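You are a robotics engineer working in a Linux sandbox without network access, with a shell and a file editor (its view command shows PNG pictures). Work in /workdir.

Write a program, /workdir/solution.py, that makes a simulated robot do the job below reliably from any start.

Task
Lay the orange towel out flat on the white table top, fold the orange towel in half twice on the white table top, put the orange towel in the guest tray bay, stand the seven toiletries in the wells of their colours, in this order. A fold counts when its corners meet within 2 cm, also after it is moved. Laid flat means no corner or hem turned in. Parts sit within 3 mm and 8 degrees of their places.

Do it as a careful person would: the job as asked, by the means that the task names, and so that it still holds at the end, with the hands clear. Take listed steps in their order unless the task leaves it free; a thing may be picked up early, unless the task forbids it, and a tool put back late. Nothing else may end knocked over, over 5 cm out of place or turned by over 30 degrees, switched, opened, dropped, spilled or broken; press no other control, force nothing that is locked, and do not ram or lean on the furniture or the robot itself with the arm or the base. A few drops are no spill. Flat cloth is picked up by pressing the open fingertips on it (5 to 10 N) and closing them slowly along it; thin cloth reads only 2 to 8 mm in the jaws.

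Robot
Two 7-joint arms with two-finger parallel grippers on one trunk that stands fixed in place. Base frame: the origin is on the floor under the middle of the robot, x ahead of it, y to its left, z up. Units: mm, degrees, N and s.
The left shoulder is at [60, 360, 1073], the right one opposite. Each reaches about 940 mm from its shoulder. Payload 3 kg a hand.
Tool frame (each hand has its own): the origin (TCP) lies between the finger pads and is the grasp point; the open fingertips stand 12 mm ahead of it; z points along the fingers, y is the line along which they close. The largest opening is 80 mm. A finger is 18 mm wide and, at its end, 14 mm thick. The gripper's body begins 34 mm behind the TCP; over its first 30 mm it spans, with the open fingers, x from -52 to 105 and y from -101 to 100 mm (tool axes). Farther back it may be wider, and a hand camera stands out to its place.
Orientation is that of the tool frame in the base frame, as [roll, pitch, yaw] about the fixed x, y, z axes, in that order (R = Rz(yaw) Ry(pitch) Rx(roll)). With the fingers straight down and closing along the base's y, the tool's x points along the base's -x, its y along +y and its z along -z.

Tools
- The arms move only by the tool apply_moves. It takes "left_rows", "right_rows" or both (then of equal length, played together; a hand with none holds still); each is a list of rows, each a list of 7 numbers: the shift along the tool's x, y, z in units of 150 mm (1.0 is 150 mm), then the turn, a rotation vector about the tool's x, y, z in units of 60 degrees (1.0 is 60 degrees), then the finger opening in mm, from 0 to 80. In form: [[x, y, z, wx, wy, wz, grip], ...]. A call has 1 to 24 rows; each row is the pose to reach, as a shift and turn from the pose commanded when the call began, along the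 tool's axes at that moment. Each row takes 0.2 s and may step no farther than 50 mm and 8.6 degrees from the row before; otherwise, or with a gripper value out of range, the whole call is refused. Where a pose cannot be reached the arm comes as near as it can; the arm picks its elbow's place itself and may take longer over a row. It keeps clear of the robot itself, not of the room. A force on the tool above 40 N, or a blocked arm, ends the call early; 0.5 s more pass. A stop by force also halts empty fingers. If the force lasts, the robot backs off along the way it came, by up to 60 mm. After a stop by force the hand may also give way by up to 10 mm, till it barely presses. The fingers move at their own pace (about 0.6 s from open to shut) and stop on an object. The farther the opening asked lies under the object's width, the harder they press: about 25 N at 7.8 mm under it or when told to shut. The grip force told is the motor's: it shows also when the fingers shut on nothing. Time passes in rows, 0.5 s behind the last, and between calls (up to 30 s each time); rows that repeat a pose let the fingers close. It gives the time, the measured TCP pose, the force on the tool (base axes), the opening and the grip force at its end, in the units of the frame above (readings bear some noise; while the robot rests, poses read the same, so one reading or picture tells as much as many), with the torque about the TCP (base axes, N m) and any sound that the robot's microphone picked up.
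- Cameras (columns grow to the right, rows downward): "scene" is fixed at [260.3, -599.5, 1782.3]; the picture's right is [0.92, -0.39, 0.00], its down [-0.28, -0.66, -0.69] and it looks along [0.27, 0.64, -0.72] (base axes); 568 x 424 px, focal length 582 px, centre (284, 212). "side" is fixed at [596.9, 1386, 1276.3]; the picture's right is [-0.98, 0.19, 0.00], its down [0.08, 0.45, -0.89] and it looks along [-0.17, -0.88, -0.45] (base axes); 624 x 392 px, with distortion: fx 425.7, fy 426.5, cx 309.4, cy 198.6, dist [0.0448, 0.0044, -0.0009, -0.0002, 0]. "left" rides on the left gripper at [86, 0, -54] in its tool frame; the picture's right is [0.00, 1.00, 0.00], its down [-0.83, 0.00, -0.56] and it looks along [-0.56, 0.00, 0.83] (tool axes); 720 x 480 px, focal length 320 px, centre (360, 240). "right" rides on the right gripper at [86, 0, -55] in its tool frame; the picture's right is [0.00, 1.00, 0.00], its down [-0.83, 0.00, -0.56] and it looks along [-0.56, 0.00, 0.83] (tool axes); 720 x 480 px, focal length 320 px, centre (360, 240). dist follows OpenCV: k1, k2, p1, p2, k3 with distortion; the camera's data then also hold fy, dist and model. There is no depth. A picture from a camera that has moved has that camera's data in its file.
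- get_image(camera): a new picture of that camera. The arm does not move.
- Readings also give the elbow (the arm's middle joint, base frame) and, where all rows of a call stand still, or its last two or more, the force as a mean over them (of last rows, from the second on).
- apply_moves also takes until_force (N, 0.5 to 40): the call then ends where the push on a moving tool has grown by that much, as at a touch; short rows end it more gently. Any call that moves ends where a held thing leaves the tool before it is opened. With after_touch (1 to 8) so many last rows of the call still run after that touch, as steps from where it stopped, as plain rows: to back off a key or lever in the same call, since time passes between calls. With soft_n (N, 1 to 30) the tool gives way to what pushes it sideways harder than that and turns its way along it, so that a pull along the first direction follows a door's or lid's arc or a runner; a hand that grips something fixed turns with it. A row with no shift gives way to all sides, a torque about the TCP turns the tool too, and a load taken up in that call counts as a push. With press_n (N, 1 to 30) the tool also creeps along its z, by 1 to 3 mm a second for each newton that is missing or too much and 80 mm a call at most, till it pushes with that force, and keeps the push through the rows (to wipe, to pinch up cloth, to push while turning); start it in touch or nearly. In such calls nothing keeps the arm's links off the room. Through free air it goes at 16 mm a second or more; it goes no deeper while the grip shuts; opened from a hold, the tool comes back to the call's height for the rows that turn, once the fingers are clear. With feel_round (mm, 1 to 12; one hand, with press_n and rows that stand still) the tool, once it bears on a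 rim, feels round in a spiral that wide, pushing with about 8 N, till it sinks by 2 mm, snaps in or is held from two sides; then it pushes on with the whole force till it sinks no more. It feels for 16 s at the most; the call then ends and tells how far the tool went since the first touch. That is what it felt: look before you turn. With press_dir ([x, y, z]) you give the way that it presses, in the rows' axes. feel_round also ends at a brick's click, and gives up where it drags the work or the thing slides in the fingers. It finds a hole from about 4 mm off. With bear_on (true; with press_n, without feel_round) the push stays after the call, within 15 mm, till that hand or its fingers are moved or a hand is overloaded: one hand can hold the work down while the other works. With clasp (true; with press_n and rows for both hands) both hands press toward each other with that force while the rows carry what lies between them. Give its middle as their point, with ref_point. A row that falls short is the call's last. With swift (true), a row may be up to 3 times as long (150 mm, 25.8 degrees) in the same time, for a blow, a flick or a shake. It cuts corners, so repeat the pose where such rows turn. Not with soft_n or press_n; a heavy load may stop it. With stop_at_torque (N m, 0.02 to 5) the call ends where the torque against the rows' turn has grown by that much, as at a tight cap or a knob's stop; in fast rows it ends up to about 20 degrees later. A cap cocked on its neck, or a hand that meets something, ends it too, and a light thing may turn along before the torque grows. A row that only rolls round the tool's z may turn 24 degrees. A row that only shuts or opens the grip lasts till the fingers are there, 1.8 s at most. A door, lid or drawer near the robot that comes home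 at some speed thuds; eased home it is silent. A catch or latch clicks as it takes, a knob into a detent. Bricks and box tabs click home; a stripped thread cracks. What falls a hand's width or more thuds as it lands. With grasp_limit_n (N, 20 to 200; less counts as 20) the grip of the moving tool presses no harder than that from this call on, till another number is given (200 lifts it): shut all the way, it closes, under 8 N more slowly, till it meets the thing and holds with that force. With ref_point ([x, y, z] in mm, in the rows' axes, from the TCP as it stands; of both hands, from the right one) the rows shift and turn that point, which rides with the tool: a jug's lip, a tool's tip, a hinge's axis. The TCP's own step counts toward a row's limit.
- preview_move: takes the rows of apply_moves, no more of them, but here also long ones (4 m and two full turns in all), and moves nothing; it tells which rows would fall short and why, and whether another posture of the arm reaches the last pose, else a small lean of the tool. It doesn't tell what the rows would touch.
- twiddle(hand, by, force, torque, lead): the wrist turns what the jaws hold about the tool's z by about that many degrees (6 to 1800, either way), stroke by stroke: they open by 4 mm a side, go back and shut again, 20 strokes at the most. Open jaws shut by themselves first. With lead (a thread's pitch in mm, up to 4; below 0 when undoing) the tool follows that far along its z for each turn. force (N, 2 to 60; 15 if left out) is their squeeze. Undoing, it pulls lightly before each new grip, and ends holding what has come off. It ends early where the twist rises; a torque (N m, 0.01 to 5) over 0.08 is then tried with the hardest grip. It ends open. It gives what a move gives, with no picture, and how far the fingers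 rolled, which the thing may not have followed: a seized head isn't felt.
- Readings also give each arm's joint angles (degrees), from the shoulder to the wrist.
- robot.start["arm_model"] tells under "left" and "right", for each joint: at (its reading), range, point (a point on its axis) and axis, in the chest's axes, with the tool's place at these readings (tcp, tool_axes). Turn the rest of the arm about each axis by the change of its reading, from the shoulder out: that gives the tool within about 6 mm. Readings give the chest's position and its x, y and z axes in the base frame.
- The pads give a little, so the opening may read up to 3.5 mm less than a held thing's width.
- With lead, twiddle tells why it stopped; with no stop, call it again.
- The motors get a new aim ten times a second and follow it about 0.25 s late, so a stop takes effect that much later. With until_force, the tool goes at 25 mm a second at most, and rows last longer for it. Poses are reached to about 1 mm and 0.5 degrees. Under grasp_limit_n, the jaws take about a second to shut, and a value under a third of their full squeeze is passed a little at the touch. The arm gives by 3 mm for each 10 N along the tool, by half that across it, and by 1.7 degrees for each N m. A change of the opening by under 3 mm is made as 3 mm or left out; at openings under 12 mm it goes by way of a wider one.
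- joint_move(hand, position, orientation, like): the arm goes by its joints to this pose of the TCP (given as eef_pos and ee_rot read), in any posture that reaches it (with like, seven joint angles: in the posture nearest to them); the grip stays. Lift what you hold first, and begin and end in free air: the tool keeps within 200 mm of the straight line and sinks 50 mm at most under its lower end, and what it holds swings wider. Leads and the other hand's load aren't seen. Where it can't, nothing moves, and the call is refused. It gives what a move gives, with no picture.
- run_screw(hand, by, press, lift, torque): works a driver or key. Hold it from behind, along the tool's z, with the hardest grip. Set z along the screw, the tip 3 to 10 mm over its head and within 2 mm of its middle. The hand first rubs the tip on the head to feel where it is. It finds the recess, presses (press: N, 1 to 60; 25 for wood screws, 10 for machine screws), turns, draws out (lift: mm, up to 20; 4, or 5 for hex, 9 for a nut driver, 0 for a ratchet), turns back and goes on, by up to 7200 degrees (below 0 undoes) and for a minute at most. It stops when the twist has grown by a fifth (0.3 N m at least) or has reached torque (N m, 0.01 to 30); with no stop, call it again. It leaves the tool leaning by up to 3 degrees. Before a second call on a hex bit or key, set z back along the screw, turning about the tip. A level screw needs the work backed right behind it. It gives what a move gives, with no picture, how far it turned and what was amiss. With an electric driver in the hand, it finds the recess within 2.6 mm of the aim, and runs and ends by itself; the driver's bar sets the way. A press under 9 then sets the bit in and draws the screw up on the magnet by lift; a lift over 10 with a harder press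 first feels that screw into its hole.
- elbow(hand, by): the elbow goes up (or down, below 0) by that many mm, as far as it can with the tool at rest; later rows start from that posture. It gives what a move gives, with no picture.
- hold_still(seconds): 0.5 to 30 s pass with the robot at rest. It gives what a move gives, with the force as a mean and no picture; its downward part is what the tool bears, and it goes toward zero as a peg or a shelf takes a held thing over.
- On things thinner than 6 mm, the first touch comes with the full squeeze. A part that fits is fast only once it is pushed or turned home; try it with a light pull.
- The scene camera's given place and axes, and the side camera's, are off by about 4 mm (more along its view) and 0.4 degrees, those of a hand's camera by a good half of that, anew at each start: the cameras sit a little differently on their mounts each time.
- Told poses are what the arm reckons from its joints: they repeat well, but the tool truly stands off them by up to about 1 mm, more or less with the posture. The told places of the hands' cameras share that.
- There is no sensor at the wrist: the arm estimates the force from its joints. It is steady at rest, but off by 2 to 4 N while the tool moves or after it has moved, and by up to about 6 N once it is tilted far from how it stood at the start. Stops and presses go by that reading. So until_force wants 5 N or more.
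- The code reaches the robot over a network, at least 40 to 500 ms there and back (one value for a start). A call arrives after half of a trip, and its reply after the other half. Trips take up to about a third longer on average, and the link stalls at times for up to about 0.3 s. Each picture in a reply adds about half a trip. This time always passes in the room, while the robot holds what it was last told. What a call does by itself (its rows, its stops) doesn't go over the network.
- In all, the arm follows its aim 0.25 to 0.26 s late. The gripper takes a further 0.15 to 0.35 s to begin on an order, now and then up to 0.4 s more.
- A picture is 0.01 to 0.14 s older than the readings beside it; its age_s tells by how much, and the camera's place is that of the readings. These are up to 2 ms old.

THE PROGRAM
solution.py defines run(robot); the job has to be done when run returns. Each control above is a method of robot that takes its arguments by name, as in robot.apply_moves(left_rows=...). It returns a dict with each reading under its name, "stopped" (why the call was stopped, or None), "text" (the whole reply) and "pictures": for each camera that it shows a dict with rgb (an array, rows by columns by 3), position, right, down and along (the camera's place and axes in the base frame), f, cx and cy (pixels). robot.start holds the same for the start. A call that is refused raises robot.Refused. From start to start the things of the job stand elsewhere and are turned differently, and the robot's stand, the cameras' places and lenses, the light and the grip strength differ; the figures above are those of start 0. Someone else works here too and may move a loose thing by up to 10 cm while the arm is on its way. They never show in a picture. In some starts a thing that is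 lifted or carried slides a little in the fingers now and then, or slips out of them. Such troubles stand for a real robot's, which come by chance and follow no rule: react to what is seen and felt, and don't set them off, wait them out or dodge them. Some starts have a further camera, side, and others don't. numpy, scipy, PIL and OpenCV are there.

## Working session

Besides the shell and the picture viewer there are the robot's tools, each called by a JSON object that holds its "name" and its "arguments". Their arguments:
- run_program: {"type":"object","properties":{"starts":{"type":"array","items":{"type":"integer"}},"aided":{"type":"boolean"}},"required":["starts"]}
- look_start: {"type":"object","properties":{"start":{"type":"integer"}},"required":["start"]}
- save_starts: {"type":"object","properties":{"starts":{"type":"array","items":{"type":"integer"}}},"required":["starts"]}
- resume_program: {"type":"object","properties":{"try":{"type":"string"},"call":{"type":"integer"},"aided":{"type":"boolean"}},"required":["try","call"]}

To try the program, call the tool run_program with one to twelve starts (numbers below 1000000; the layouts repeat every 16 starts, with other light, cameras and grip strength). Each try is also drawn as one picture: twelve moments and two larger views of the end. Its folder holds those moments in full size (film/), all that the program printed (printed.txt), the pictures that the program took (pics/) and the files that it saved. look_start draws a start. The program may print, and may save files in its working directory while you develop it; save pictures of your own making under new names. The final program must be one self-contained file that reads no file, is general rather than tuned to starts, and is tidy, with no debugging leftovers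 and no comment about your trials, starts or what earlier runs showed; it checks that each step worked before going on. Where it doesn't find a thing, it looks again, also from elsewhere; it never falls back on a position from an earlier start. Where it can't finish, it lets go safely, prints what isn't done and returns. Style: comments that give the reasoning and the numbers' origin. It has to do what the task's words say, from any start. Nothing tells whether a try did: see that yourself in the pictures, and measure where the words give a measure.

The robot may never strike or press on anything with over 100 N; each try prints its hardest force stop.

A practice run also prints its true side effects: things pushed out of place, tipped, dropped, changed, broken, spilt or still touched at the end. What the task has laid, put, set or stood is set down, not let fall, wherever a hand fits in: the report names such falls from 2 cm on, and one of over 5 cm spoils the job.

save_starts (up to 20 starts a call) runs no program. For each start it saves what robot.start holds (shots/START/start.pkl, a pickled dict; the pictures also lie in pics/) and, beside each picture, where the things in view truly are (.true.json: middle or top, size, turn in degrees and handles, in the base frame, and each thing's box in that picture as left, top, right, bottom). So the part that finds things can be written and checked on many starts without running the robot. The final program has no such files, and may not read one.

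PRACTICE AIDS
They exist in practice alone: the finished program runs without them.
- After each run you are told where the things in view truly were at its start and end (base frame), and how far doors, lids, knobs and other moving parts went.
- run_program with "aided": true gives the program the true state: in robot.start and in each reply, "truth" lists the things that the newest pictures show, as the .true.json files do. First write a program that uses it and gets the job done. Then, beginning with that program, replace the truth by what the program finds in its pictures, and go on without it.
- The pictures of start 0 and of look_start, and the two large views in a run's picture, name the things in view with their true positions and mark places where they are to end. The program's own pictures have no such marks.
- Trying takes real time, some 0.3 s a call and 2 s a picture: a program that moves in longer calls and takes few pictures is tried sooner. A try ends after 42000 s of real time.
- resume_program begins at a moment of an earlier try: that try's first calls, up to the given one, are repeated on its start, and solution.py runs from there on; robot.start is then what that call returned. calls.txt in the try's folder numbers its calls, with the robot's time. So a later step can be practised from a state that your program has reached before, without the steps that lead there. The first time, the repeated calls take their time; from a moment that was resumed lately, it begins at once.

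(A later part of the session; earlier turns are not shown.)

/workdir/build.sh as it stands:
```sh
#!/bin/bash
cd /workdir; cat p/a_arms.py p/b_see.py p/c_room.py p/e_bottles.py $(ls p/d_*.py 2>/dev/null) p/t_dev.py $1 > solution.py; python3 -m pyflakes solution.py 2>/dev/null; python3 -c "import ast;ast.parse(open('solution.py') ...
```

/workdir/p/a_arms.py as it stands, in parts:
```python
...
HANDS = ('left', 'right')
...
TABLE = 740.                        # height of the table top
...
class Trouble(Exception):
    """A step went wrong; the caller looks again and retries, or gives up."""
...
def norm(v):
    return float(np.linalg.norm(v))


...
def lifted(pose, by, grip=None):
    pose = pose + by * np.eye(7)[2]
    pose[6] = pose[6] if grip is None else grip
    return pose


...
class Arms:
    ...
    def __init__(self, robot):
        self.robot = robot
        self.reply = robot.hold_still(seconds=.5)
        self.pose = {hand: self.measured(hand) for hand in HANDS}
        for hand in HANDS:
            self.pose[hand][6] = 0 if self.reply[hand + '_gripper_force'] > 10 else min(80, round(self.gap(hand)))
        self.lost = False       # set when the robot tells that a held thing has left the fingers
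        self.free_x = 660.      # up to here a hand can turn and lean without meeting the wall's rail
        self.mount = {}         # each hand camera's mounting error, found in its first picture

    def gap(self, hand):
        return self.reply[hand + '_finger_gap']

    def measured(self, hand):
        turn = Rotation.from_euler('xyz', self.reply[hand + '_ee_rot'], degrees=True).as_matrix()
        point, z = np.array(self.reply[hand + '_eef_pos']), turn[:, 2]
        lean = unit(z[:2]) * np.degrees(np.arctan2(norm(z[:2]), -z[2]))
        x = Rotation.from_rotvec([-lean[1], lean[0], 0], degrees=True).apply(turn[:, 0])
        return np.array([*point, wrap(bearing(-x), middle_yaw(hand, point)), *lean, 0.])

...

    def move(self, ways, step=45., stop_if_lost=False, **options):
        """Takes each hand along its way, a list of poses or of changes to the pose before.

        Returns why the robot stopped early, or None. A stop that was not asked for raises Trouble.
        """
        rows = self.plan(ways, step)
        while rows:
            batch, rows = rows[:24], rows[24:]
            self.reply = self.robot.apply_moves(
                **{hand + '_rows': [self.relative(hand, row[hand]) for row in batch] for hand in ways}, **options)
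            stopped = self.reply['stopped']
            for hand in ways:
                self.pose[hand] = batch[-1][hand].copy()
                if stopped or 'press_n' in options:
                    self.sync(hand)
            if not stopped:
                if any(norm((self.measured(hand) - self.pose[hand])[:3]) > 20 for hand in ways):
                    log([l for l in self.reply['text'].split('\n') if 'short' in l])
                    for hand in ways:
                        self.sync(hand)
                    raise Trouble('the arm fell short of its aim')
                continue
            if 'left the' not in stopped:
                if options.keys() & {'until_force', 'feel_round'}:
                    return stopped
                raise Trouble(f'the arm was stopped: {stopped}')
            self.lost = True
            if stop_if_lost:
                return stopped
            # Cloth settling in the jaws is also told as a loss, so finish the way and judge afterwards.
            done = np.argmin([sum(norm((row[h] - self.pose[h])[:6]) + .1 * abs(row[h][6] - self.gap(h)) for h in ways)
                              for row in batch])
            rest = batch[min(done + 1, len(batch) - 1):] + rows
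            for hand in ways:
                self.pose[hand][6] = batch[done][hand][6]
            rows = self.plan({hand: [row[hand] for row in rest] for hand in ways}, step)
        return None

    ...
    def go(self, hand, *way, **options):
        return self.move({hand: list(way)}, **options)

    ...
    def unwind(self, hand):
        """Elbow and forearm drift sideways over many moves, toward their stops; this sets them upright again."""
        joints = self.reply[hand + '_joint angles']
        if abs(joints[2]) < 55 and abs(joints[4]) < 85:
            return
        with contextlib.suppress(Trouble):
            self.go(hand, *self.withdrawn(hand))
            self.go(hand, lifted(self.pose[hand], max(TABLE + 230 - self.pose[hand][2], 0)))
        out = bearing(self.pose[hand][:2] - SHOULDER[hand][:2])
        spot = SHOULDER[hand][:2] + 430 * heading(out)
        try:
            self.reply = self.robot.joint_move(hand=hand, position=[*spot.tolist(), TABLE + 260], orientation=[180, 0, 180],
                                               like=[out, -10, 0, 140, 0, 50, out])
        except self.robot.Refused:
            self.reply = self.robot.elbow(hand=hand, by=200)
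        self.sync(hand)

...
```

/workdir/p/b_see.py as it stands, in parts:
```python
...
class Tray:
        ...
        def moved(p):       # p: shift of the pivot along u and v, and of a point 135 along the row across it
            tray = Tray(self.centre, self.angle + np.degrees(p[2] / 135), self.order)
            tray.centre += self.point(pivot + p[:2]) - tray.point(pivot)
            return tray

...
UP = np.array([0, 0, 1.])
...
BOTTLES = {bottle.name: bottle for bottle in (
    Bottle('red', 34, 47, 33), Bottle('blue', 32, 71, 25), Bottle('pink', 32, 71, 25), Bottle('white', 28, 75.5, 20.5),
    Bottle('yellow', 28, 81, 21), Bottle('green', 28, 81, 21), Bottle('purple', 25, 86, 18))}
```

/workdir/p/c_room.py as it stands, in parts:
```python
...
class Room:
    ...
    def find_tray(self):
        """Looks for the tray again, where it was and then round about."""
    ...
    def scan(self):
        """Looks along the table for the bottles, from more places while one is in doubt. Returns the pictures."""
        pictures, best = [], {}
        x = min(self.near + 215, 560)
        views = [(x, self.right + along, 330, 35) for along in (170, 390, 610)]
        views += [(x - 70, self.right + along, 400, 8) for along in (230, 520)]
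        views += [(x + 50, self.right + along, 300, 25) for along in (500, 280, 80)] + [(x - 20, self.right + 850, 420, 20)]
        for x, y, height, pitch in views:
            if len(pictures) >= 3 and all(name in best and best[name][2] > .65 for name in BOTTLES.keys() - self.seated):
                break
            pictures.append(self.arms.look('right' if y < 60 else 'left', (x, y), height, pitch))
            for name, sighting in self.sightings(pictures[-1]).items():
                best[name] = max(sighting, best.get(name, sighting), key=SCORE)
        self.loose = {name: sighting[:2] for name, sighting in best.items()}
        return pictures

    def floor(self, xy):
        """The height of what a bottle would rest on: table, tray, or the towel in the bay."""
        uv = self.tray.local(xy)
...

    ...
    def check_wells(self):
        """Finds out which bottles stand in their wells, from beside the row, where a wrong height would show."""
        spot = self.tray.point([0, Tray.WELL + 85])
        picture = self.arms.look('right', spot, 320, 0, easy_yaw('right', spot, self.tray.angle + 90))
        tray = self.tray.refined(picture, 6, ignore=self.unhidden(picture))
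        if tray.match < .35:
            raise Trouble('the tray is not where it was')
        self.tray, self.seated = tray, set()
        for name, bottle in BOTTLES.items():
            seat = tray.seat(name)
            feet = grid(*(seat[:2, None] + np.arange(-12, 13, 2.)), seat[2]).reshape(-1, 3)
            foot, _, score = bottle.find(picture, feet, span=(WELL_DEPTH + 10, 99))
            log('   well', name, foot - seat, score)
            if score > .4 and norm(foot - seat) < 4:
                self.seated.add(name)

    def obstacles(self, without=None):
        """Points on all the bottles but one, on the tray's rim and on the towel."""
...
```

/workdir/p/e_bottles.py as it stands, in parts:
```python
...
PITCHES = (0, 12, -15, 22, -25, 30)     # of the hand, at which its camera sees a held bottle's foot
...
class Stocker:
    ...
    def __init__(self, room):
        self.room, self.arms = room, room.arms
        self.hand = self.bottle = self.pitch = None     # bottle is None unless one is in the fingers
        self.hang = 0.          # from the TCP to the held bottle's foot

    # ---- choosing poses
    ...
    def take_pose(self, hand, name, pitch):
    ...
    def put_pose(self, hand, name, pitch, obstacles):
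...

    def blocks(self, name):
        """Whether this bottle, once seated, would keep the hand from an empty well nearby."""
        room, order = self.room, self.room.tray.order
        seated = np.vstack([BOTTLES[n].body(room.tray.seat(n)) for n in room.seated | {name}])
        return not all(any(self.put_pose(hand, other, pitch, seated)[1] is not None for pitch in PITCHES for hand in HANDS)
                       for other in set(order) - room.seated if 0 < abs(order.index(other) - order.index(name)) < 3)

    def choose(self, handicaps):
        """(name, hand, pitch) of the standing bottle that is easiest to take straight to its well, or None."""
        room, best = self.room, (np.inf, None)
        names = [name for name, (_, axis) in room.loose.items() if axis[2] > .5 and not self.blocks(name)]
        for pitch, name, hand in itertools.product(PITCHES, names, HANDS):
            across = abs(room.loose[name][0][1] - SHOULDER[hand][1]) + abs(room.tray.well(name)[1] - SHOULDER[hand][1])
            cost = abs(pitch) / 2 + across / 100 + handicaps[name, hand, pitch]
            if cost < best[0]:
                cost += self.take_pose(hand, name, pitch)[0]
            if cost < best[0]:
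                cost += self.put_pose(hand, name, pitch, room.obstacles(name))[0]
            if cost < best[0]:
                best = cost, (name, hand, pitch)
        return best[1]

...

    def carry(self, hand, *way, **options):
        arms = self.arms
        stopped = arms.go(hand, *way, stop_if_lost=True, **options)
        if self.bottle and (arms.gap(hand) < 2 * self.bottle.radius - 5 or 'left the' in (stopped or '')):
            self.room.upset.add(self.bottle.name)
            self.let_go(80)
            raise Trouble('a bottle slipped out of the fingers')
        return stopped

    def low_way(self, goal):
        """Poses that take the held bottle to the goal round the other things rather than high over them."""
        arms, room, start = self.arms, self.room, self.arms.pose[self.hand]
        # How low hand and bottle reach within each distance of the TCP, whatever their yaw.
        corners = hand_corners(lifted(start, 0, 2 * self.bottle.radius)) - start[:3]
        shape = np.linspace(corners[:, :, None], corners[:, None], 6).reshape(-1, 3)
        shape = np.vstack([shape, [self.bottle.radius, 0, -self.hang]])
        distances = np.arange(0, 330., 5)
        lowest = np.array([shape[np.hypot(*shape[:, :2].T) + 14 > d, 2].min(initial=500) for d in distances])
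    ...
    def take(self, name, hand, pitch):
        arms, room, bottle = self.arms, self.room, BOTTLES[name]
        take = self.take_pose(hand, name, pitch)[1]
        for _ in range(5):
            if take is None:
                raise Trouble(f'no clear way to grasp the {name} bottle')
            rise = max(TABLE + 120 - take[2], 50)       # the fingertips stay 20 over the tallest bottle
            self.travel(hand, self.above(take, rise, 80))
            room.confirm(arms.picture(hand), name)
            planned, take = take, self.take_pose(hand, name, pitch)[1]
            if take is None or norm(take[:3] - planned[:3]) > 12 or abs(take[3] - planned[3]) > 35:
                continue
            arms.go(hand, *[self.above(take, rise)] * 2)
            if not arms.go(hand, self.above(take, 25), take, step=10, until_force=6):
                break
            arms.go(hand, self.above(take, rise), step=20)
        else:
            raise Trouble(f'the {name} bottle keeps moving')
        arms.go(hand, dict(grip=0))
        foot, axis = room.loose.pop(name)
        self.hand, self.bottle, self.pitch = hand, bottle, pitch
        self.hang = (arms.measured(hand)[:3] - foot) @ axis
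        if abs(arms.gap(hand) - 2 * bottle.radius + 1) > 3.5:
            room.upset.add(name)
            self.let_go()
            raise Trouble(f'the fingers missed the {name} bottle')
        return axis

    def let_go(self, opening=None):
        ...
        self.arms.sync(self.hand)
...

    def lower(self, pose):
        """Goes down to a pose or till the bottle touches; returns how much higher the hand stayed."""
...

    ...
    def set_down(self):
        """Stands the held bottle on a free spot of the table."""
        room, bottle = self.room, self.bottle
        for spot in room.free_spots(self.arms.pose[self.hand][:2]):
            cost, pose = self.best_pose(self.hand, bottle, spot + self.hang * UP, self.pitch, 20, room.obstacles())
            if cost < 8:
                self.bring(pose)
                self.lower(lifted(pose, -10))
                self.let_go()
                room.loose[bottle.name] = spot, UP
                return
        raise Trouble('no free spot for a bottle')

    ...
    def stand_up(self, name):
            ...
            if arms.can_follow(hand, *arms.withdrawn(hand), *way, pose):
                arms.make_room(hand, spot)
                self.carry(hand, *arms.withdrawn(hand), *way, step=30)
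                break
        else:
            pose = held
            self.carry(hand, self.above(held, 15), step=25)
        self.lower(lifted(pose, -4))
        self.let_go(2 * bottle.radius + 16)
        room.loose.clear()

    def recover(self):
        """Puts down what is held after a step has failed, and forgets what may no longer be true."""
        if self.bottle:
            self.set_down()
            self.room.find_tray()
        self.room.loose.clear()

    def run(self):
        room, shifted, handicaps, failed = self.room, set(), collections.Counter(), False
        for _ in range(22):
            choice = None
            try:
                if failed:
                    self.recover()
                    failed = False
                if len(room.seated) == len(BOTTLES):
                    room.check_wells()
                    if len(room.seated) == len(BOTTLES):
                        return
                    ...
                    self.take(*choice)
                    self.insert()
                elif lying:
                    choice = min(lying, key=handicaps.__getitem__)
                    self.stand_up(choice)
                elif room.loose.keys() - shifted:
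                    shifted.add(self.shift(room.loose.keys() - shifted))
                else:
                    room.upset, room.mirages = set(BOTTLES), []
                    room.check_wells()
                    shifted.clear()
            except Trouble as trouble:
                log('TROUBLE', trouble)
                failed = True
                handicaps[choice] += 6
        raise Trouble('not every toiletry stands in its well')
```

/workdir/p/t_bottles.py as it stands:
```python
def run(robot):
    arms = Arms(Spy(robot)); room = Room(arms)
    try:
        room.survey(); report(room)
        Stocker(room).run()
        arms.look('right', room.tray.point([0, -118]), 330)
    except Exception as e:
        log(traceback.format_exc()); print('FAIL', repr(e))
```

View /workdir/runs/028_start40/film.png

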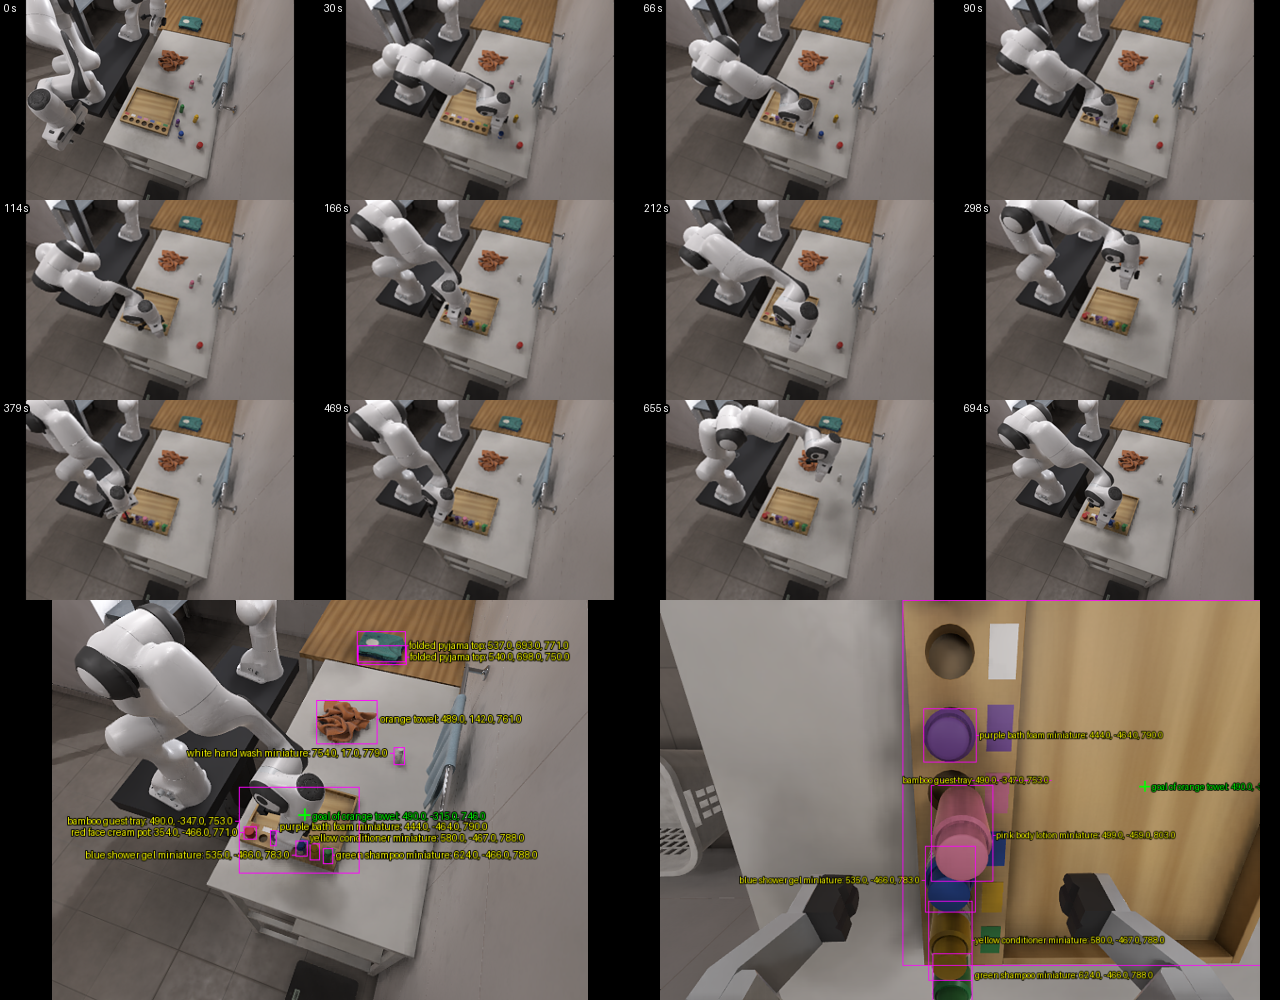

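```bash
cd /workdir && python3 - <<'EOF'
p='/workdir/p/a_arms.py'; s=open(p).read()
s=s.replace("def move(self, ways, step=45., stop_if_lost=False, **options):","def move(self, ways, step=45., least_gap=None, **options):")
s=s.replace('''        Returns why the robot stopped early, or None. A stop that was not asked for raises Trouble.
''','''        Returns why the robot stopped early, or None. A stop that was not asked for raises Trouble.
        With least_gap, the way ends as soon as the fingers are found to have closed past that.
''')
s=s.replace('''            if not stopped:
                if any(''','''            if least_gap and any(self.gap(hand) < least_gap for hand in ways):
                return 'slipped'
            if not stopped:
                if any(''')
s=s.replace('''            self.lost = True
            if stop_if_lost:
                return stopped
''','')
s=s.replace("        self.lost = False       # set when the robot tells that a held thing has left the fingers\n","")
s=s.replace("like=[out, -10, 0, 140, 0, 50, out])","like=[float(out), -10, 0, 140, 0, 50, float(out)])")
open(p,'w').write(s)

p='/workdir/p/c_room.py'; s=open(p).read()
s=s.replace('''        self.loose = {name: sighting[:2] for name, sighting in best.items()}
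''','''        # A place known from close by is better than a sighting from afar, unless the bottle has moved.
        for name, (foot, axis, score) in best.items():
            if name not in self.loose or score > .65 and norm(foot - self.loose[name][0]) > 20:
                self.loose[name] = foot, axis
''')
s=s.replace("                self.seated.add(name)\n","                self.seated.add(name)\n                self.loose.pop(name, None)\n")
open(p,'w').write(s)

p='/workdir/p/e_bottles.py'; s=open(p).read()
s=s.replace("        self.hang = 0.          # from the TCP to the held bottle's foot\n","        self.hang = self.width = 0.     # from the TCP to the held bottle's foot, and between the fingers\n")
s=s.replace('''        return not all(any(self.put_pose(hand, other, pitch, seated)[1] is not None for pitch in PITCHES for hand in HANDS)
                       for other''','''        return not all(any(self.put_pose(hand, other, 0, seated)[0] < 15 for hand in HANDS)
                       for other''')
s=s.replace('''            if cost < best[0]:
                cost += self.take_pose''','''            if cost < best[0] and handicaps[name, hand, pitch] < 20:
                cost += self.take_pose''')
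s=s.replace('''            if cost < best[0] and handicaps[name, hand, pitch] < 20:
                cost += self.take_pose(hand, name, pitch)[0]
''','''            if handicaps[name, hand, pitch] >= 20:
                continue
            if cost < best[0]:
                cost += self.take_pose(hand, name, pitch)[0]
''')
s=s.replace("handicaps[choice] += 6","handicaps[choice] += 7")
old=s[s.index("    def carry(self, hand"):s.index("    def low_way")]
new='''    def carry(self, hand, *way, **options):
        arms, bottle = self.arms, self.bottle
        if arms.go(hand, *way, least_gap=bottle and self.width - 3, **options) != 'slipped':
            return
        self.width, self.hang = arms.gap(hand), bottle.height + 8
        if self.width < bottle.cap:     # otherwise the fingers have caught it again by its cap
            self.room.upset.add(bottle.name)
            self.let_go(80)
        raise Trouble('a bottle slipped in the fingers')

'''
s=s.replace(old,new)
s=s.replace("rise = max(TABLE + 120 - take[2], 50)       # the fingertips stay 20 over the tallest bottle","rise = room.floor(take[:2]) + 120 - take[2]     # the fingertips stay 20 over the tallest bottle")
s=s.replace("        self.hang = (arms.measured(hand)[:3] - foot) @ axis\n        if abs(arms.gap(hand) - 2","        self.hang, self.width = (arms.measured(hand)[:3] - foot) @ axis, arms.gap(hand)\n        if abs(self.width - 2")
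s=s.replace("                self.lower(lifted(pose, -10))\n                self.let_go()\n                room.loose[bottle.name] = spot, UP","                self.lower(lifted(pose, -20))\n                self.let_go()\n                room.loose[bottle.name] = spot, UP")
old=s[s.index("    def recover(self):"):s.index("    def run(self):")]
new='''    def recover(self):
        """After a step has failed: puts down what is held, and makes sure of the tray and of what is in it."""
        if self.bottle:
            self.set_down()
        try:
            self.room.check_wells()
        except Trouble:
            self.room.find_tray()
            self.room.check_wells()

'''
s=s.replace(old,new)
s=s.replace('''        self.let_go(2 * bottle.radius + 16)
        room.loose.clear()
''','''        self.let_go(2 * bottle.radius + 16)
''')
s=s.replace('''                    room.upset, room.mirages = set(BOTTLES), []
                    room.check_wells()
                    shifted.clear()
''','''                    room.upset, room.mirages, room.loose = set(BOTTLES), [], {}
                    room.check_wells()
                    shifted.clear()
                    handicaps.clear()
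''')
s=s.replace("        for _ in range(22):\n            choice = None","        for _ in range(30):\n            choice = None")
open(p,'w').write(s)
EOF
./build.sh p/t_bottles.py; cat src/see0.py
```

```text
from scipy import ndimage as ndi
def project(p, X):
    d = np.asarray(X, float) - p['position']; z = np.maximum(d @ p['along'], 1e-3)
    return np.stack([p['cx'] + p['f'] * (d @ p['right']) / z, p['cy'] + p['f'] * (d @ p['down']) / z], -1)
def balanced(p):
    im = p['rgb'].astype(np.float32); s = im[::4, ::4].reshape(-1, 3)
    v = s.max(1); sat = 1 - s.min(1) / (v + 1)
    w = np.median(s[(sat < .25) & (v >= np.percentile(v[sat < .25], 50))], 0)
    return im / w
class Top:
    def __init__(s, p, box, z=743.):
        s.o = np.array([box[0], box[2]], float)
        X, Y = np.meshgrid(np.arange(box[0], box[1], 1.), np.arange(box[2], box[3], 1.), indexing='ij')
        uv = project(p, np.stack([X, Y, np.full(X.shape, z)], -1)).astype(np.float32) - .5
        s.im = cv2.remap(balanced(p).astype(np.float32), uv[..., 0], uv[..., 1], cv2.INTER_LINEAR)
        hsv = cv2.cvtColor(cv2.GaussianBlur(s.im, (0, 0), .8), cv2.COLOR_RGB2HSV)
        m = ((hsv[..., 0] > 10) & (hsv[..., 0] < 29) & (hsv[..., 1] > .3)).astype(np.uint8)
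        m = cv2.morphologyEx(m, cv2.MORPH_OPEN, np.ones((3, 3)))
        lab, n = ndi.label(m); s.mask = ndi.binary_fill_holes(lab == 1 + np.argmax(np.bincount(lab.ravel())[1:]))
        c = max(cv2.findContours(s.mask.astype(np.uint8), cv2.RETR_EXTERNAL, cv2.CHAIN_APPROX_NONE)[0], key=len)[:, 0, ::-1].astype(float)
        c = ndi.gaussian_filter1d(c, 1.2, axis=0, mode='wrap'); c = np.vstack([c, c[:1]])
        if np.sum(c[:-1, 0] * c[1:, 1] - c[1:, 0] * c[:-1, 1]) < 0: c = c[::-1]
        t = np.r_[0, np.cumsum(np.linalg.norm(np.diff(c, axis=0), axis=1))]; q = np.arange(0, t[-1], 1.)
        s.c = np.stack([np.interp(q, t, c[:, 0]), np.interp(q, t, c[:, 1])], 1) + s.o
        s.area = s.mask.sum(); s.centre = np.argwhere(s.mask).mean(0) + s.o
    def corners(s, arm=35):
        c = s.c; n = len(c); a = np.roll(c, arm, 0) - c; b = np.roll(c, -arm, 0) - c
        an = np.degrees(np.arctan2(b[:, 0] * a[:, 1] - b[:, 1] * a[:, 0], (a * b).sum(1))) % 360
        out = []
        for i in np.nonzero((an == ndi.minimum_filter1d(an, 41, mode='wrap')) & (an < 135))[0]:
            ua, ub = unit(a[i]), unit(b[i])
            out.append(dict(i=i, p=c[i], angle=an[i], u=unit(ua + ub), ua=ua, ub=ub))
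        return out
    def edge(s, p, q):
        """share of the line p-q along which a step in brightness runs"""
        L = np.linalg.norm(q - p); u = (q - p) / L; nn = np.array([-u[1], u[0]])
        t = np.arange(20, L - 20, 1.); o = np.arange(-30, 31, 1.)
        P = (p + t[:, None, None] * u + o[None, :, None] * nn - s.o).astype(np.float32)
        g = np.log(cv2.remap(s.im[..., 0] + s.im[..., 2], P[..., 1], P[..., 0], cv2.INTER_LINEAR) + .02)
        g = np.abs(ndi.gaussian_filter(g, (5, 1.2), order=(0, 1)))
        acc = np.zeros(len(o)); 
        for row in np.minimum(g[::4] / .03, 1): acc = ndi.maximum_filter1d(acc, 3) + row
        return acc.max() / len(g[::4])
    def draw(s, name, pts=()):
        im = np.ascontiguousarray(np.clip(s.im * 200, 0, 255).astype(np.uint8)[..., ::-1])
        for k in s.corners():
            v = tuple((k['p'] - s.o)[::-1].astype(int).tolist()); cv2.circle(im, v, 6, (0, 255, 0), 1); cv2.putText(im, '%.0f' % k['angle'], v, 0, .5, (255, 0, 0))
        for q in pts: cv2.circle(im, tuple((np.array(q[:2]) - s.o)[::-1].astype(int).tolist()), 2, (255, 0, 255), -1)
        cv2.imwrite(name, im)
```

{"name": "run_program", "arguments": {"starts": [37,40,41,44,45,46,47], "aided": true}}

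```text
start 37: the program ran to its end; ended at 645 s after 315 calls; force stops 0; side effects: none; picture: runs/029_start37/film.png
truly, at the start (base frame, mm): orange towel middle [497.0, 103.0, 764.0], its own corners [[428.0, 78.0, 743.0], [514.0, -4.0, 743.0], [567.0, 233.0, 743.0], [391.0, 95.0, 743.0]], 24% lying open; white table top top [565.0, 40.0, 740.0], turned -90.0 degrees; guest tray bay top [440.0, -218.0, 746.0], turned -90.0 degrees; green shampoo miniature middle [753.0, -338.0, 782.0], turned -30.0 degrees; yellow conditioner miniature middle [803.0, -104.0, 782.0], turned -153.0 degrees; blue shower gel miniature middle [732.0, 40.0, 777.0], turned 66.0 degrees; pink body lotion miniature middle [702.0, -224.0, 777.0], turned -154.0 degrees; purple bath foam miniature middle [773.0, -182.0, 785.0], turned -51.0 degrees; white hand wash miniature middle [596.0, -59.0, 779.0], turned -47.0 degrees; red face cream pot middle [818.0, -257.0, 765.0], turned 159.0 degrees; bamboo guest tray middle [440.0, -250.0, 753.0], turned -90.0 degrees; hand towel middle [832.0, -6.0, 965.0], its own corners [[837.0, -146.0, 828.0], [844.0, 134.0, 835.0], [824.0, 126.0, 853.0], [824.0, -144.0, 859.0]], 8% lying open
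truly, at the end (base frame, mm): orange towel middle [497.0, 103.0, 764.0], its own corners [[428.0, 78.0, 743.0], [514.0, -4.0, 743.0], [567.0, 233.0, 743.0], [391.0, 95.0, 743.0]], 24% lying open; white table top top [565.0, 40.0, 740.0], turned -90.0 degrees; guest tray bay top [440.0, -218.0, 746.0], turned -90.0 degrees; green shampoo miniature middle [575.0, -367.0, 788.0], turned -60.0 degrees; yellow conditioner miniature middle [530.0, -368.0, 788.0], turned -143.0 degrees; blue shower gel miniature middle [484.0, -368.0, 783.0], turned 106.0 degrees; pink body lotion miniature middle [440.0, -368.0, 783.0], turned -168.0 degrees; purple bath foam miniature middle [378.0, -339.0, 778.0], turned 48.0 degrees; white hand wash miniature middle [350.0, -368.0, 785.0], turned -26.0 degrees; red face cream pot middle [306.0, -368.0, 771.0], turned -51.0 degrees; bamboo guest tray middle [440.0, -250.0, 753.0], turned -90.0 degrees
FAIL Trouble('not every toiletry stands in its well')

start 40: the program ran to its end; ended at 237 s after 116 calls; force stops 0; side effects: none; picture: runs/029_start40/film.png
truly, at the start (base frame, mm): orange towel middle [489.0, 142.0, 761.0], its own corners [[402.0, 111.0, 743.0], [507.0, 34.0, 743.0], [617.0, 247.0, 743.0], [377.0, 255.0, 744.0]], 28% lying open; white table top top [615.0, -60.0, 740.0], turned -90.0 degrees; guest tray bay top [490.0, -318.0, 746.0], turned -90.0 degrees; green shampoo miniature middle [695.0, -290.0, 782.0], turned 138.0 degrees; yellow conditioner miniature middle [801.0, -334.0, 782.0], turned -166.0 degrees; blue shower gel miniature middle [737.0, -470.0, 777.0], turned 0.0 degrees; pink body lotion miniature middle [712.0, -64.0, 777.0], turned 33.0 degrees; purple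 bath foam miniature middle [696.0, -402.0, 785.0], turned 43.0 degrees; white hand wash miniature middle [754.0, 17.0, 779.0], turned -45.0 degrees; red face cream pot middle [862.0, -495.0, 765.0], turned 133.0 degrees
truly, at the end (base frame, mm): orange towel middle [489.0, 142.0, 761.0], its own corners [[402.0, 111.0, 743.0], [507.0, 34.0, 743.0], [617.0, 247.0, 743.0], [377.0, 255.0, 744.0]], 28% lying open; white table top top [615.0, -60.0, 740.0], turned -90.0 degrees; guest tray bay top [490.0, -318.0, 746.0], turned -90.0 degrees; green shampoo miniature middle [624.0, -467.0, 788.0], turned 108.0 degrees; yellow conditioner miniature middle [580.0, -468.0, 788.0], turned -166.0 degrees; blue shower gel miniature middle [535.0, -469.0, 783.0], turned -80.0 degrees; pink body lotion miniature middle [490.0, -468.0, 783.0], turned 23.0 degrees; purple bath foam miniature middle [445.0, -468.0, 790.0], turned 44.0 degrees; white hand wash miniature middle [400.0, -469.0, 785.0], turned -5.0 degrees; red face cream pot middle [355.0, -468.0, 771.0], turned -157.0 degrees; bamboo guest tray middle [490.0, -350.0, 753.0], turned -90.0 degrees; folded pyjama top middle [537.0, 693.0, 771.0], turned -89.0 degrees; folded pyjama top middle [540.0, 698.0, 750.0], turned -91.0 degrees

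start 41: the program ran to its end; ended at 335 s after 148 calls; force stops 1, the hardest at 40 N; side effects: none; picture: runs/029_start41/film.png
truly, at the start (base frame, mm): orange towel middle [511.0, 182.0, 760.0], its own corners [[444.0, 150.0, 743.0], [528.0, 68.0, 743.0], [594.0, 318.0, 744.0], [397.0, 205.0, 769.0]], 28% lying open; white table top top [615.0, -10.0, 740.0], turned -90.0 degrees; guest tray bay top [490.0, -268.0, 746.0], turned -90.0 degrees; green shampoo miniature middle [718.0, -147.0, 782.0], turned 12.0 degrees; yellow conditioner miniature middle [623.0, -101.0, 782.0], turned 28.0 degrees; blue shower gel miniature middle [706.0, -87.0, 777.0], turned 73.0 degrees; pink body lotion miniature middle [783.0, -281.0, 777.0], turned -7.0 degrees; purple bath foam miniature middle [753.0, -488.0, 785.0], turned 145.0 degrees; white hand wash miniature middle [695.0, -252.0, 779.0], turned -70.0 degrees; red face cream pot middle [791.0, -223.0, 765.0], turned 129.0 degrees
truly, at the end (base frame, mm): orange towel middle [511.0, 182.0, 760.0], its own corners [[444.0, 150.0, 743.0], [528.0, 68.0, 743.0], [594.0, 318.0, 744.0], [397.0, 205.0, 769.0]], 28% lying open; white table top top [615.0, -10.0, 740.0], turned -90.0 degrees; guest tray bay top [490.0, -268.0, 746.0], turned -90.0 degrees; green shampoo miniature middle [625.0, -417.0, 788.0], turned 2.0 degrees; yellow conditioner miniature middle [581.0, -417.0, 788.0], turned 27.0 degrees; blue shower gel miniature middle [536.0, -419.0, 783.0], turned 21.0 degrees; pink body lotion miniature middle [491.0, -418.0, 783.0], turned -87.0 degrees; purple bath foam miniature middle [444.0, -417.0, 790.0], turned 145.0 degrees; white hand wash miniature middle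 [400.0, -418.0, 785.0], turned -14.0 degrees; red face cream pot middle [355.0, -418.0, 771.0], turned -100.0 degrees; bamboo guest tray middle [490.0, -300.0, 753.0], turned -90.0 degrees; folded pyjama top middle [537.0, 743.0, 771.0], turned -89.0 degrees; folded pyjama top middle [540.0, 748.0, 750.0], turned -91.0 degrees

start 44: the program ran to its end; ended at 250 s after 142 calls; force stops 0; side effects: none; picture: runs/029_start44/film.png
truly, at the start (base frame, mm): orange towel middle [539.0, 75.0, 762.0], its own corners [[493.0, 35.0, 743.0], [581.0, -29.0, 745.0], [590.0, 216.0, 744.0], [442.0, 21.0, 763.0]], 25% lying open; white table top top [665.0, -60.0, 740.0], turned -90.0 degrees; guest tray bay top [540.0, -318.0, 746.0], turned -90.0 degrees; green shampoo miniature middle [674.0, -573.0, 782.0], turned 14.0 degrees; yellow conditioner miniature middle [757.0, -154.0, 782.0], turned 55.0 degrees; blue shower gel miniature middle [686.0, -147.0, 777.0], turned -107.0 degrees; pink body lotion miniature middle [743.0, -497.0, 777.0], turned 142.0 degrees; purple bath foam miniature middle [905.0, -315.0, 785.0], turned 106.0 degrees; white hand wash miniature middle [944.0, -400.0, 779.0], turned -50.0 degrees; red face cream pot middle [791.0, -253.0, 765.0], turned -125.0 degrees; bamboo guest tray middle [540.0, -350.0, 753.0], turned -90.0 degrees
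truly, at the end (base frame, mm): orange towel middle [539.0, 75.0, 762.0], its own corners [[493.0, 35.0, 743.0], [581.0, -29.0, 745.0], [590.0, 216.0, 744.0], [442.0, 21.0, 763.0]], 25% lying open; white table top top [665.0, -60.0, 740.0], turned -90.0 degrees; guest tray bay top [540.0, -318.0, 746.0], turned -90.0 degrees; green shampoo miniature middle [674.0, -469.0, 788.0], turned 64.0 degrees; yellow conditioner miniature middle [630.0, -467.0, 788.0], turned 56.0 degrees; blue shower gel miniature middle [586.0, -468.0, 783.0], turned -67.0 degrees; pink body lotion miniature middle [540.0, -468.0, 783.0], turned 142.0 degrees; purple bath foam miniature middle [495.0, -469.0, 790.0], turned 106.0 degrees; white hand wash miniature middle [944.0, -400.0, 779.0], turned -50.0 degrees; red face cream pot middle [405.0, -468.0, 771.0], turned -104.0 degrees; bamboo guest tray middle [540.0, -350.0, 753.0], turned -90.0 degrees; folded pyjama top middle [587.0, 693.0, 771.0], turned -89.0 degrees; folded pyjama top middle [590.0, 698.0, 750.0], turned -91.0 degrees
FAIL Trouble('not every toiletry stands in its well')

start 45: the program ran to its end; ended at 729 s after 324 calls; force stops 0; side effects: none; picture: runs/029_start45/film.png
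truly, at the start (base frame, mm): orange towel middle [437.0, 68.0, 761.0], its own corners [[392.0, 23.0, 743.0], [488.0, -34.0, 743.0], [490.0, 213.0, 743.0], [302.0, 36.0, 743.0]], 26% lying open; white table top top [565.0, -60.0, 740.0], turned -90.0 degrees; guest tray bay top [440.0, -318.0, 746.0], turned -90.0 degrees; green shampoo miniature middle [531.0, -156.0, 782.0], turned -26.0 degrees; yellow conditioner miniature middle [736.0, -282.0, 782.0], turned 133.0 degrees; blue shower gel miniature middle [674.0, -188.0, 777.0], turned -104.0 degrees; pink body lotion miniature middle [644.0, -401.0, 777.0], turned -47.0 degrees; purple bath foam miniature middle [639.0, -243.0, 785.0], turned -13.0 degrees; white hand wash miniature middle [827.0, -463.0, 779.0], turned 36.0 degrees; red face cream pot middle [671.0, -116.0, 765.0], turned 155.0 degrees; hand towel middle [832.0, -106.0, 965.0], its own corners [[837.0, -246.0, 828.0], [844.0, 35.0, 835.0], [824.0, 27.0, 853.0], [824.0, -244.0, 859.0]], 8% lying open; bamboo guest tray middle [440.0, -350.0, 753.0], turned -90.0 degrees
truly, at the end (base frame, mm): orange towel middle [437.0, 68.0, 761.0], its own corners [[392.0, 23.0, 743.0], [488.0, -34.0, 743.0], [490.0, 213.0, 743.0], [302.0, 36.0, 743.0]], 26% lying open; white table top top [565.0, -60.0, 740.0], turned -90.0 degrees; guest tray bay top [440.0, -318.0, 746.0], turned -90.0 degrees; green shampoo miniature middle [576.0, -468.0, 788.0], turned 14.0 degrees; yellow conditioner miniature middle [530.0, -468.0, 788.0], turned 123.0 degrees; blue shower gel miniature middle [486.0, -468.0, 783.0], turned -124.0 degrees; pink body lotion miniature middle [718.0, -386.0, 777.0], turned -47.0 degrees; purple bath foam miniature middle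 [718.0, -238.0, 785.0], turned -11.0 degrees; white hand wash miniature middle [718.0, -536.0, 779.0], turned 36.0 degrees; red face cream pot middle [655.0, -116.0, 765.0], turned 165.0 degrees; hand towel middle [832.0, -106.0, 965.0], its own corners [[837.0, -246.0, 828.0], [844.0, 35.0, 835.0], [824.0, 27.0, 853.0], [824.0, -244.0, 859.0]], 8% lying open; folded pyjama top middle [487.0, 693.0, 771.0], turned -89.0 degrees; folded pyjama top middle [490.0, 698.0, 750.0], turned -91.0 degrees; bamboo guest tray middle [440.0, -350.0, 753.0], turned -90.0 degrees
FAIL Trouble('not every toiletry stands in its well')

start 46: the program ran to its end; ended at 627 s after 290 calls; force stops 1, the hardest at 40 N; side effects: none; picture: runs/029_start46/film.png
truly, at the start (base frame, mm): orange towel middle [461.0, 125.0, 762.0], its own corners [[398.0, 102.0, 743.0], [449.0, 6.0, 746.0], [574.0, 245.0, 744.0], [373.0, 146.0, 753.0]], 26% lying open; white table top top [565.0, -10.0, 740.0], turned -90.0 degrees; guest tray bay top [440.0, -268.0, 746.0], turned -90.0 degrees; green shampoo miniature middle [760.0, -65.0, 782.0], turned 88.0 degrees; yellow conditioner miniature middle [741.0, -126.0, 782.0], turned 91.0 degrees; blue shower gel miniature middle [643.0, -217.0, 777.0], turned 144.0 degrees; pink body lotion miniature middle [821.0, -288.0, 777.0], turned 35.0 degrees; purple bath foam miniature middle [754.0, -478.0, 785.0], turned 65.0 degrees; white hand wash miniature middle [697.0, -398.0, 779.0], turned -58.0 degrees; red face cream pot middle [679.0, -484.0, 765.0], turned 37.0 degrees; hand towel middle [832.0, -56.0, 965.0], its own corners [[837.0, -196.0, 828.0], [844.0, 85.0, 835.0], [824.0, 77.0, 853.0], [824.0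, -194.0, 859.0]], 8% lying open; bamboo guest tray middle [440.0, -300.0, 753.0], turned -90.0 degrees
truly, at the end (base frame, mm): orange towel middle [461.0, 125.0, 762.0], its own corners [[398.0, 102.0, 743.0], [449.0, 6.0, 746.0], [574.0, 245.0, 744.0], [373.0, 146.0, 753.0]], 26% lying open; white table top top [565.0, -10.0, 740.0], turned -90.0 degrees; guest tray bay top [440.0, -268.0, 746.0], turned -90.0 degrees; green shampoo miniature middle [575.0, -418.0, 788.0], turned -132.0 degrees; yellow conditioner miniature middle [530.0, -417.0, 788.0], turned 21.0 degrees; blue shower gel miniature middle [485.0, -417.0, 783.0], turned 143.0 degrees; pink body lotion miniature middle [717.0, -99.0, 777.0], turned 6.0 degrees; purple bath foam miniature middle [716.0, -249.0, 785.0], turned 63.0 degrees; white hand wash miniature middle [717.0, -399.0, 779.0], turned -17.0 degrees; red face cream pot middle [657.0, -519.0, 765.0], turned 107.0 degrees; folded pyjama top middle [487.0, 743.0, 771.0], turned -89.0 degrees; folded pyjama top middle [490.0, 748.0, 750.0], turned -91.0 degrees; bamboo guest tray middle [440.0, -300.0, 753.0], turned -90.0 degrees
FAIL Trouble('not every toiletry stands in its well')

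start 47: the program ran to its end; ended at 267 s after 130 calls; force stops 0; side effects: none; picture: runs/029_start47/film.png
truly, at the start (base frame, mm): orange towel middle [579.0, 184.0, 762.0], its own corners [[517.0, 164.0, 743.0], [573.0, 72.0, 743.0], [686.0, 301.0, 744.0], [466.0, 198.0, 757.0]], 27% lying open; white table top top [615.0, 90.0, 740.0], turned -90.0 degrees; guest tray bay top [490.0, -168.0, 746.0], turned -90.0 degrees; green shampoo miniature middle [721.0, 183.0, 782.0], turned -132.0 degrees; yellow conditioner miniature middle [785.0, -152.0, 782.0], turned -107.0 degrees; blue shower gel miniature middle [856.0, -142.0, 777.0], turned -179.0 degrees; pink body lotion miniature middle [711.0, -226.0, 777.0], turned 49.0 degrees; purple bath foam miniature middle [829.0, -368.0, 785.0], turned -43.0 degrees; white hand wash miniature middle [773.0, 50.0, 779.0], turned 143.0 degrees; red face cream pot middle [699.0, 54.0, 765.0], turned 82.0 degrees; hand towel middle [882.0, 44.0, 965.0], its own corners [[887.0, -96.0, 828.0], [894.0, 185.0, 835.0], [874.0, 177.0, 853.0], [874.0, -94.0, 859.0]], 8% lying open
truly, at the end (base frame, mm): orange towel middle [557.0, 172.0, 760.0], its own corners [[496.0, 166.0, 743.0], [510.0, 59.0, 744.0], [689.0, 296.0, 744.0], [464.0, 212.0, 744.0]], 31% lying open; guest tray bay top [490.0, -168.0, 746.0], turned -90.0 degrees; green shampoo miniature middle [625.0, -318.0, 788.0], turned -3.0 degrees; yellow conditioner miniature middle [580.0, -317.0, 788.0], turned -107.0 degrees; blue shower gel miniature middle [535.0, -319.0, 783.0], turned -169.0 degrees; pink body lotion miniature middle [490.0, -318.0, 783.0], turned 49.0 degrees; purple bath foam miniature middle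 [445.0, -318.0, 790.0], turned -44.0 degrees; white hand wash miniature middle [401.0, -318.0, 785.0], turned 103.0 degrees; red face cream pot middle [355.0, -318.0, 771.0], turned 82.0 degrees; bamboo guest tray middle [490.0, -200.0, 753.0], turned -90.0 degrees; folded pyjama top middle [537.0, 843.0, 771.0], turned -89.0 degrees; folded pyjama top middle [540.0, 848.0, 750.0], turned -91.0 degrees
```

```bash
cd /workdir && for s in 37 44 46; do echo == $s; grep -e ^choice -e TROUBLE -e lying -e PREVIEW  -e "limit at" -e "^    [a-z]" -e ^edges runs/029_start$s/log.txt | cut -c1-230 | uniq -c | head -26; done; grep -B5 -A2 "limit at" runs/029_start41/log.txt | cut -c1-220;  grep -B8 -m1 "TROUBLE a bottle" runs/029_start37/log.txt | cut -c1-200
```

```text
== 37
      1 edges 236.31 891.33 -558.57 636.48 tray [ 439.3 -249.5] 0.01 bare [-578.6  461.4] [[-188.6  161.4]]
      1     yellow [ 803.6 -104.7  740. ] [0. 0. 1.] [ 0.6 -0.7]
      1     green [ 752.1 -338.4  740. ] [0. 0. 1.] [-0.9 -0.4]
      1     blue [731.8  38.7 740. ] [0. 0. 1.] [-0.2 -1.3]
      1     pink [ 701.1 -223.2  740. ] [0. 0. 1.] [-0.9  0.8]
      1     red [ 817.7 -257.4  740. ] [0. 0. 1.] [-0.3 -0.4]
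      1     white [595.  -59.7 740. ] [0. 0. 1.] [-1.  -0.7]
      1     purple [ 771.9 -183.1  740. ] [0. 0. 1.] [-1.1 -1.1]
      1 choice ('pink', 'right', 0) []
      1 choice ('blue', 'right', 0) []
      1 choice ('green', 'right', 12) []
      1 choice ('purple', 'right', 12) []
      1 choice ('yellow', 'right', 22) []
      1 TROUBLE no clear way to grasp the yellow bottle
      1 choice ('red', 'right', 22) []
      1 choice ('white', 'right', -15) []
      1 choice None []
      1 choice ('yellow', 'right', 0) []
      1 choice None []
      1 choice None ['purple']
      1    lying [ 345.9 -311.8  778.5] [ 0.7 -0.7  0. ] 0.63
      1 TROUBLE the lying purple bottle cannot be grasped
      1 choice None ['purple']
      1    lying [ 345.6 -311.6  778.5] [ 0.7 -0.7  0. ] 0.63
      1 TROUBLE the lying purple bottle cannot be grasped
      1 choice None ['purple']
== 44
      1 edges 335.55 988.63 -658.03 539.15 tray [ 538.5 -348.9] 0.03 bare [-678.  362.] [[-288.   62.]
      1     red [ 789.1 -253.5  740. ] [0. 0. 1.] [-1.9 -0.5]
      1     pink [ 742.2 -497.4  740. ] [0. 0. 1.] [-0.8 -0.4]
      1     yellow [ 756.6 -153.7  740. ] [0. 0. 1.] [-0.4  0.3]
      1     green [ 673.  -572.2  740. ] [0. 0. 1.] [-1.   0.8]
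      1     white [ 942.3 -400.   740. ] [0. 0. 1.] [-1.7  0. ]
      1     blue [ 684.8 -147.3  740. ] [0. 0. 1.] [-1.2 -0.3]
      1     purple [ 902.  -315.2  740. ] [0. 0. 1.] [-3.  -0.2]
      1 choice ('pink', 'right', 0) []
      1 choice ('red', 'right', 0) []
      1 choice ('yellow', 'right', 0) []
      1 choice ('blue', 'right', 0) []
      1 choice ('green', 'right', 0) []
      1 choice ('purple', 'right', 30) []
      1 choice None []
      1 TROUBLE no bottle can be grasped
      1 choice None []
      1 TROUBLE no bottle can be grasped
      1 choice None []
      1 TROUBLE no bottle can be grasped
      1 choice None []
      1 TROUBLE no bottle can be grasped
      1 choice None []
      1 TROUBLE no bottle can be grasped
      1 choice None []
      1 TROUBLE no bottle can be grasped
== 46
      1 edges 236.83 892.2 -608.72 589.12 tray [ 439.8 -299.3] -0.15 bare [-628.7  471.3] [[-238.7  111.3]]
      1     purple [ 754.2 -478.5  740. ] [0. 0. 1.] [ 0.2 -0.5]
      1     pink [ 822.  -289.2  740. ] [0. 0. 1.] [ 1.  -1.2]
      1     green [761.  -66.3 740. ] [0. 0. 1.] [ 1.  -1.3]
      1     blue [ 643.  -217.4  740. ] [0. 0. 1.] [-0.  -0.4]
      1     red [ 678.7 -484.7  740. ] [0. 0. 1.] [-0.3 -0.7]
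      1     yellow [ 742.5 -125.7  740. ] [0. 0. 1.] [1.5 0.3]
      1     white [ 696.4 -399.   740. ] [0. 0. 1.] [-0.6 -1. ]
      1 choice ('blue', 'right', 0) []
      1 [21] apply 2s t=40.5 {'until_force': 5} R [ 484.6 -417.1  804.5] [180.   0. 180.] F [-0.8  1.3  0. ] gap 30.9 [-12  14   4 150  -3  16  -5] row 12 (right hand): the force on the tool passed its limit at 40 N (the readings are from
      1 choice ('yellow', 'right', 12) []
      1 choice ('green', 'right', 12) []
     27 choice None []
      1     raise Trouble('not every toiletry stands in its well')
   foot [-6.9 -3.9  0. ] 0.83 well [ 399.1 -419.5] [-0.1 -1.2] 0.83
[116] apply 2s t=266.4  R [ 398.3 -419.   837.2] [-180.    0. -140.] F [ 0.2 -0.2 -0.7] gap 26.4 [-33  -2  24 166   3  16 -52] 
     TRUTH white hand wash miniature [398.0, -418.0, 808.0] 2
[117] get_i 1s t=None {'camera': 'right'} 
   foot [-6.5 -3.   0. ] 0.78 well [ 400.3 -419.3] [1.1 0.2] 0.41
[118] apply 2s t=268.6  R [ 405.6 -417.   835. ] [-180.    0. -140.] F [-1.   0.4  1.2] gap 26.4 [-33  -1  24 165   1  15 -50] row 3 (right hand): the force on the tool passed its limit at 40 N (the readings are from aft
     TRUTH white hand wash miniature [406.0, -416.0, 805.0] 2
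TROUBLE the arm was stopped: stopped in row 3 (right hand): the force on the tool passed its limit at 40 N (the readings are from after the stop); the commanded pose is now the measured one
[119] apply 6s t=274.5  R [ 705.5 -518.3  809.1] [-180.   -0. -180.] F [-0.1 -0.4  0. ] gap 26.4 [-22  41   9 100  -9  40  -8] 
     TRUTH white hand wash miniature [706.0, -518.0, 780.0] 2
```

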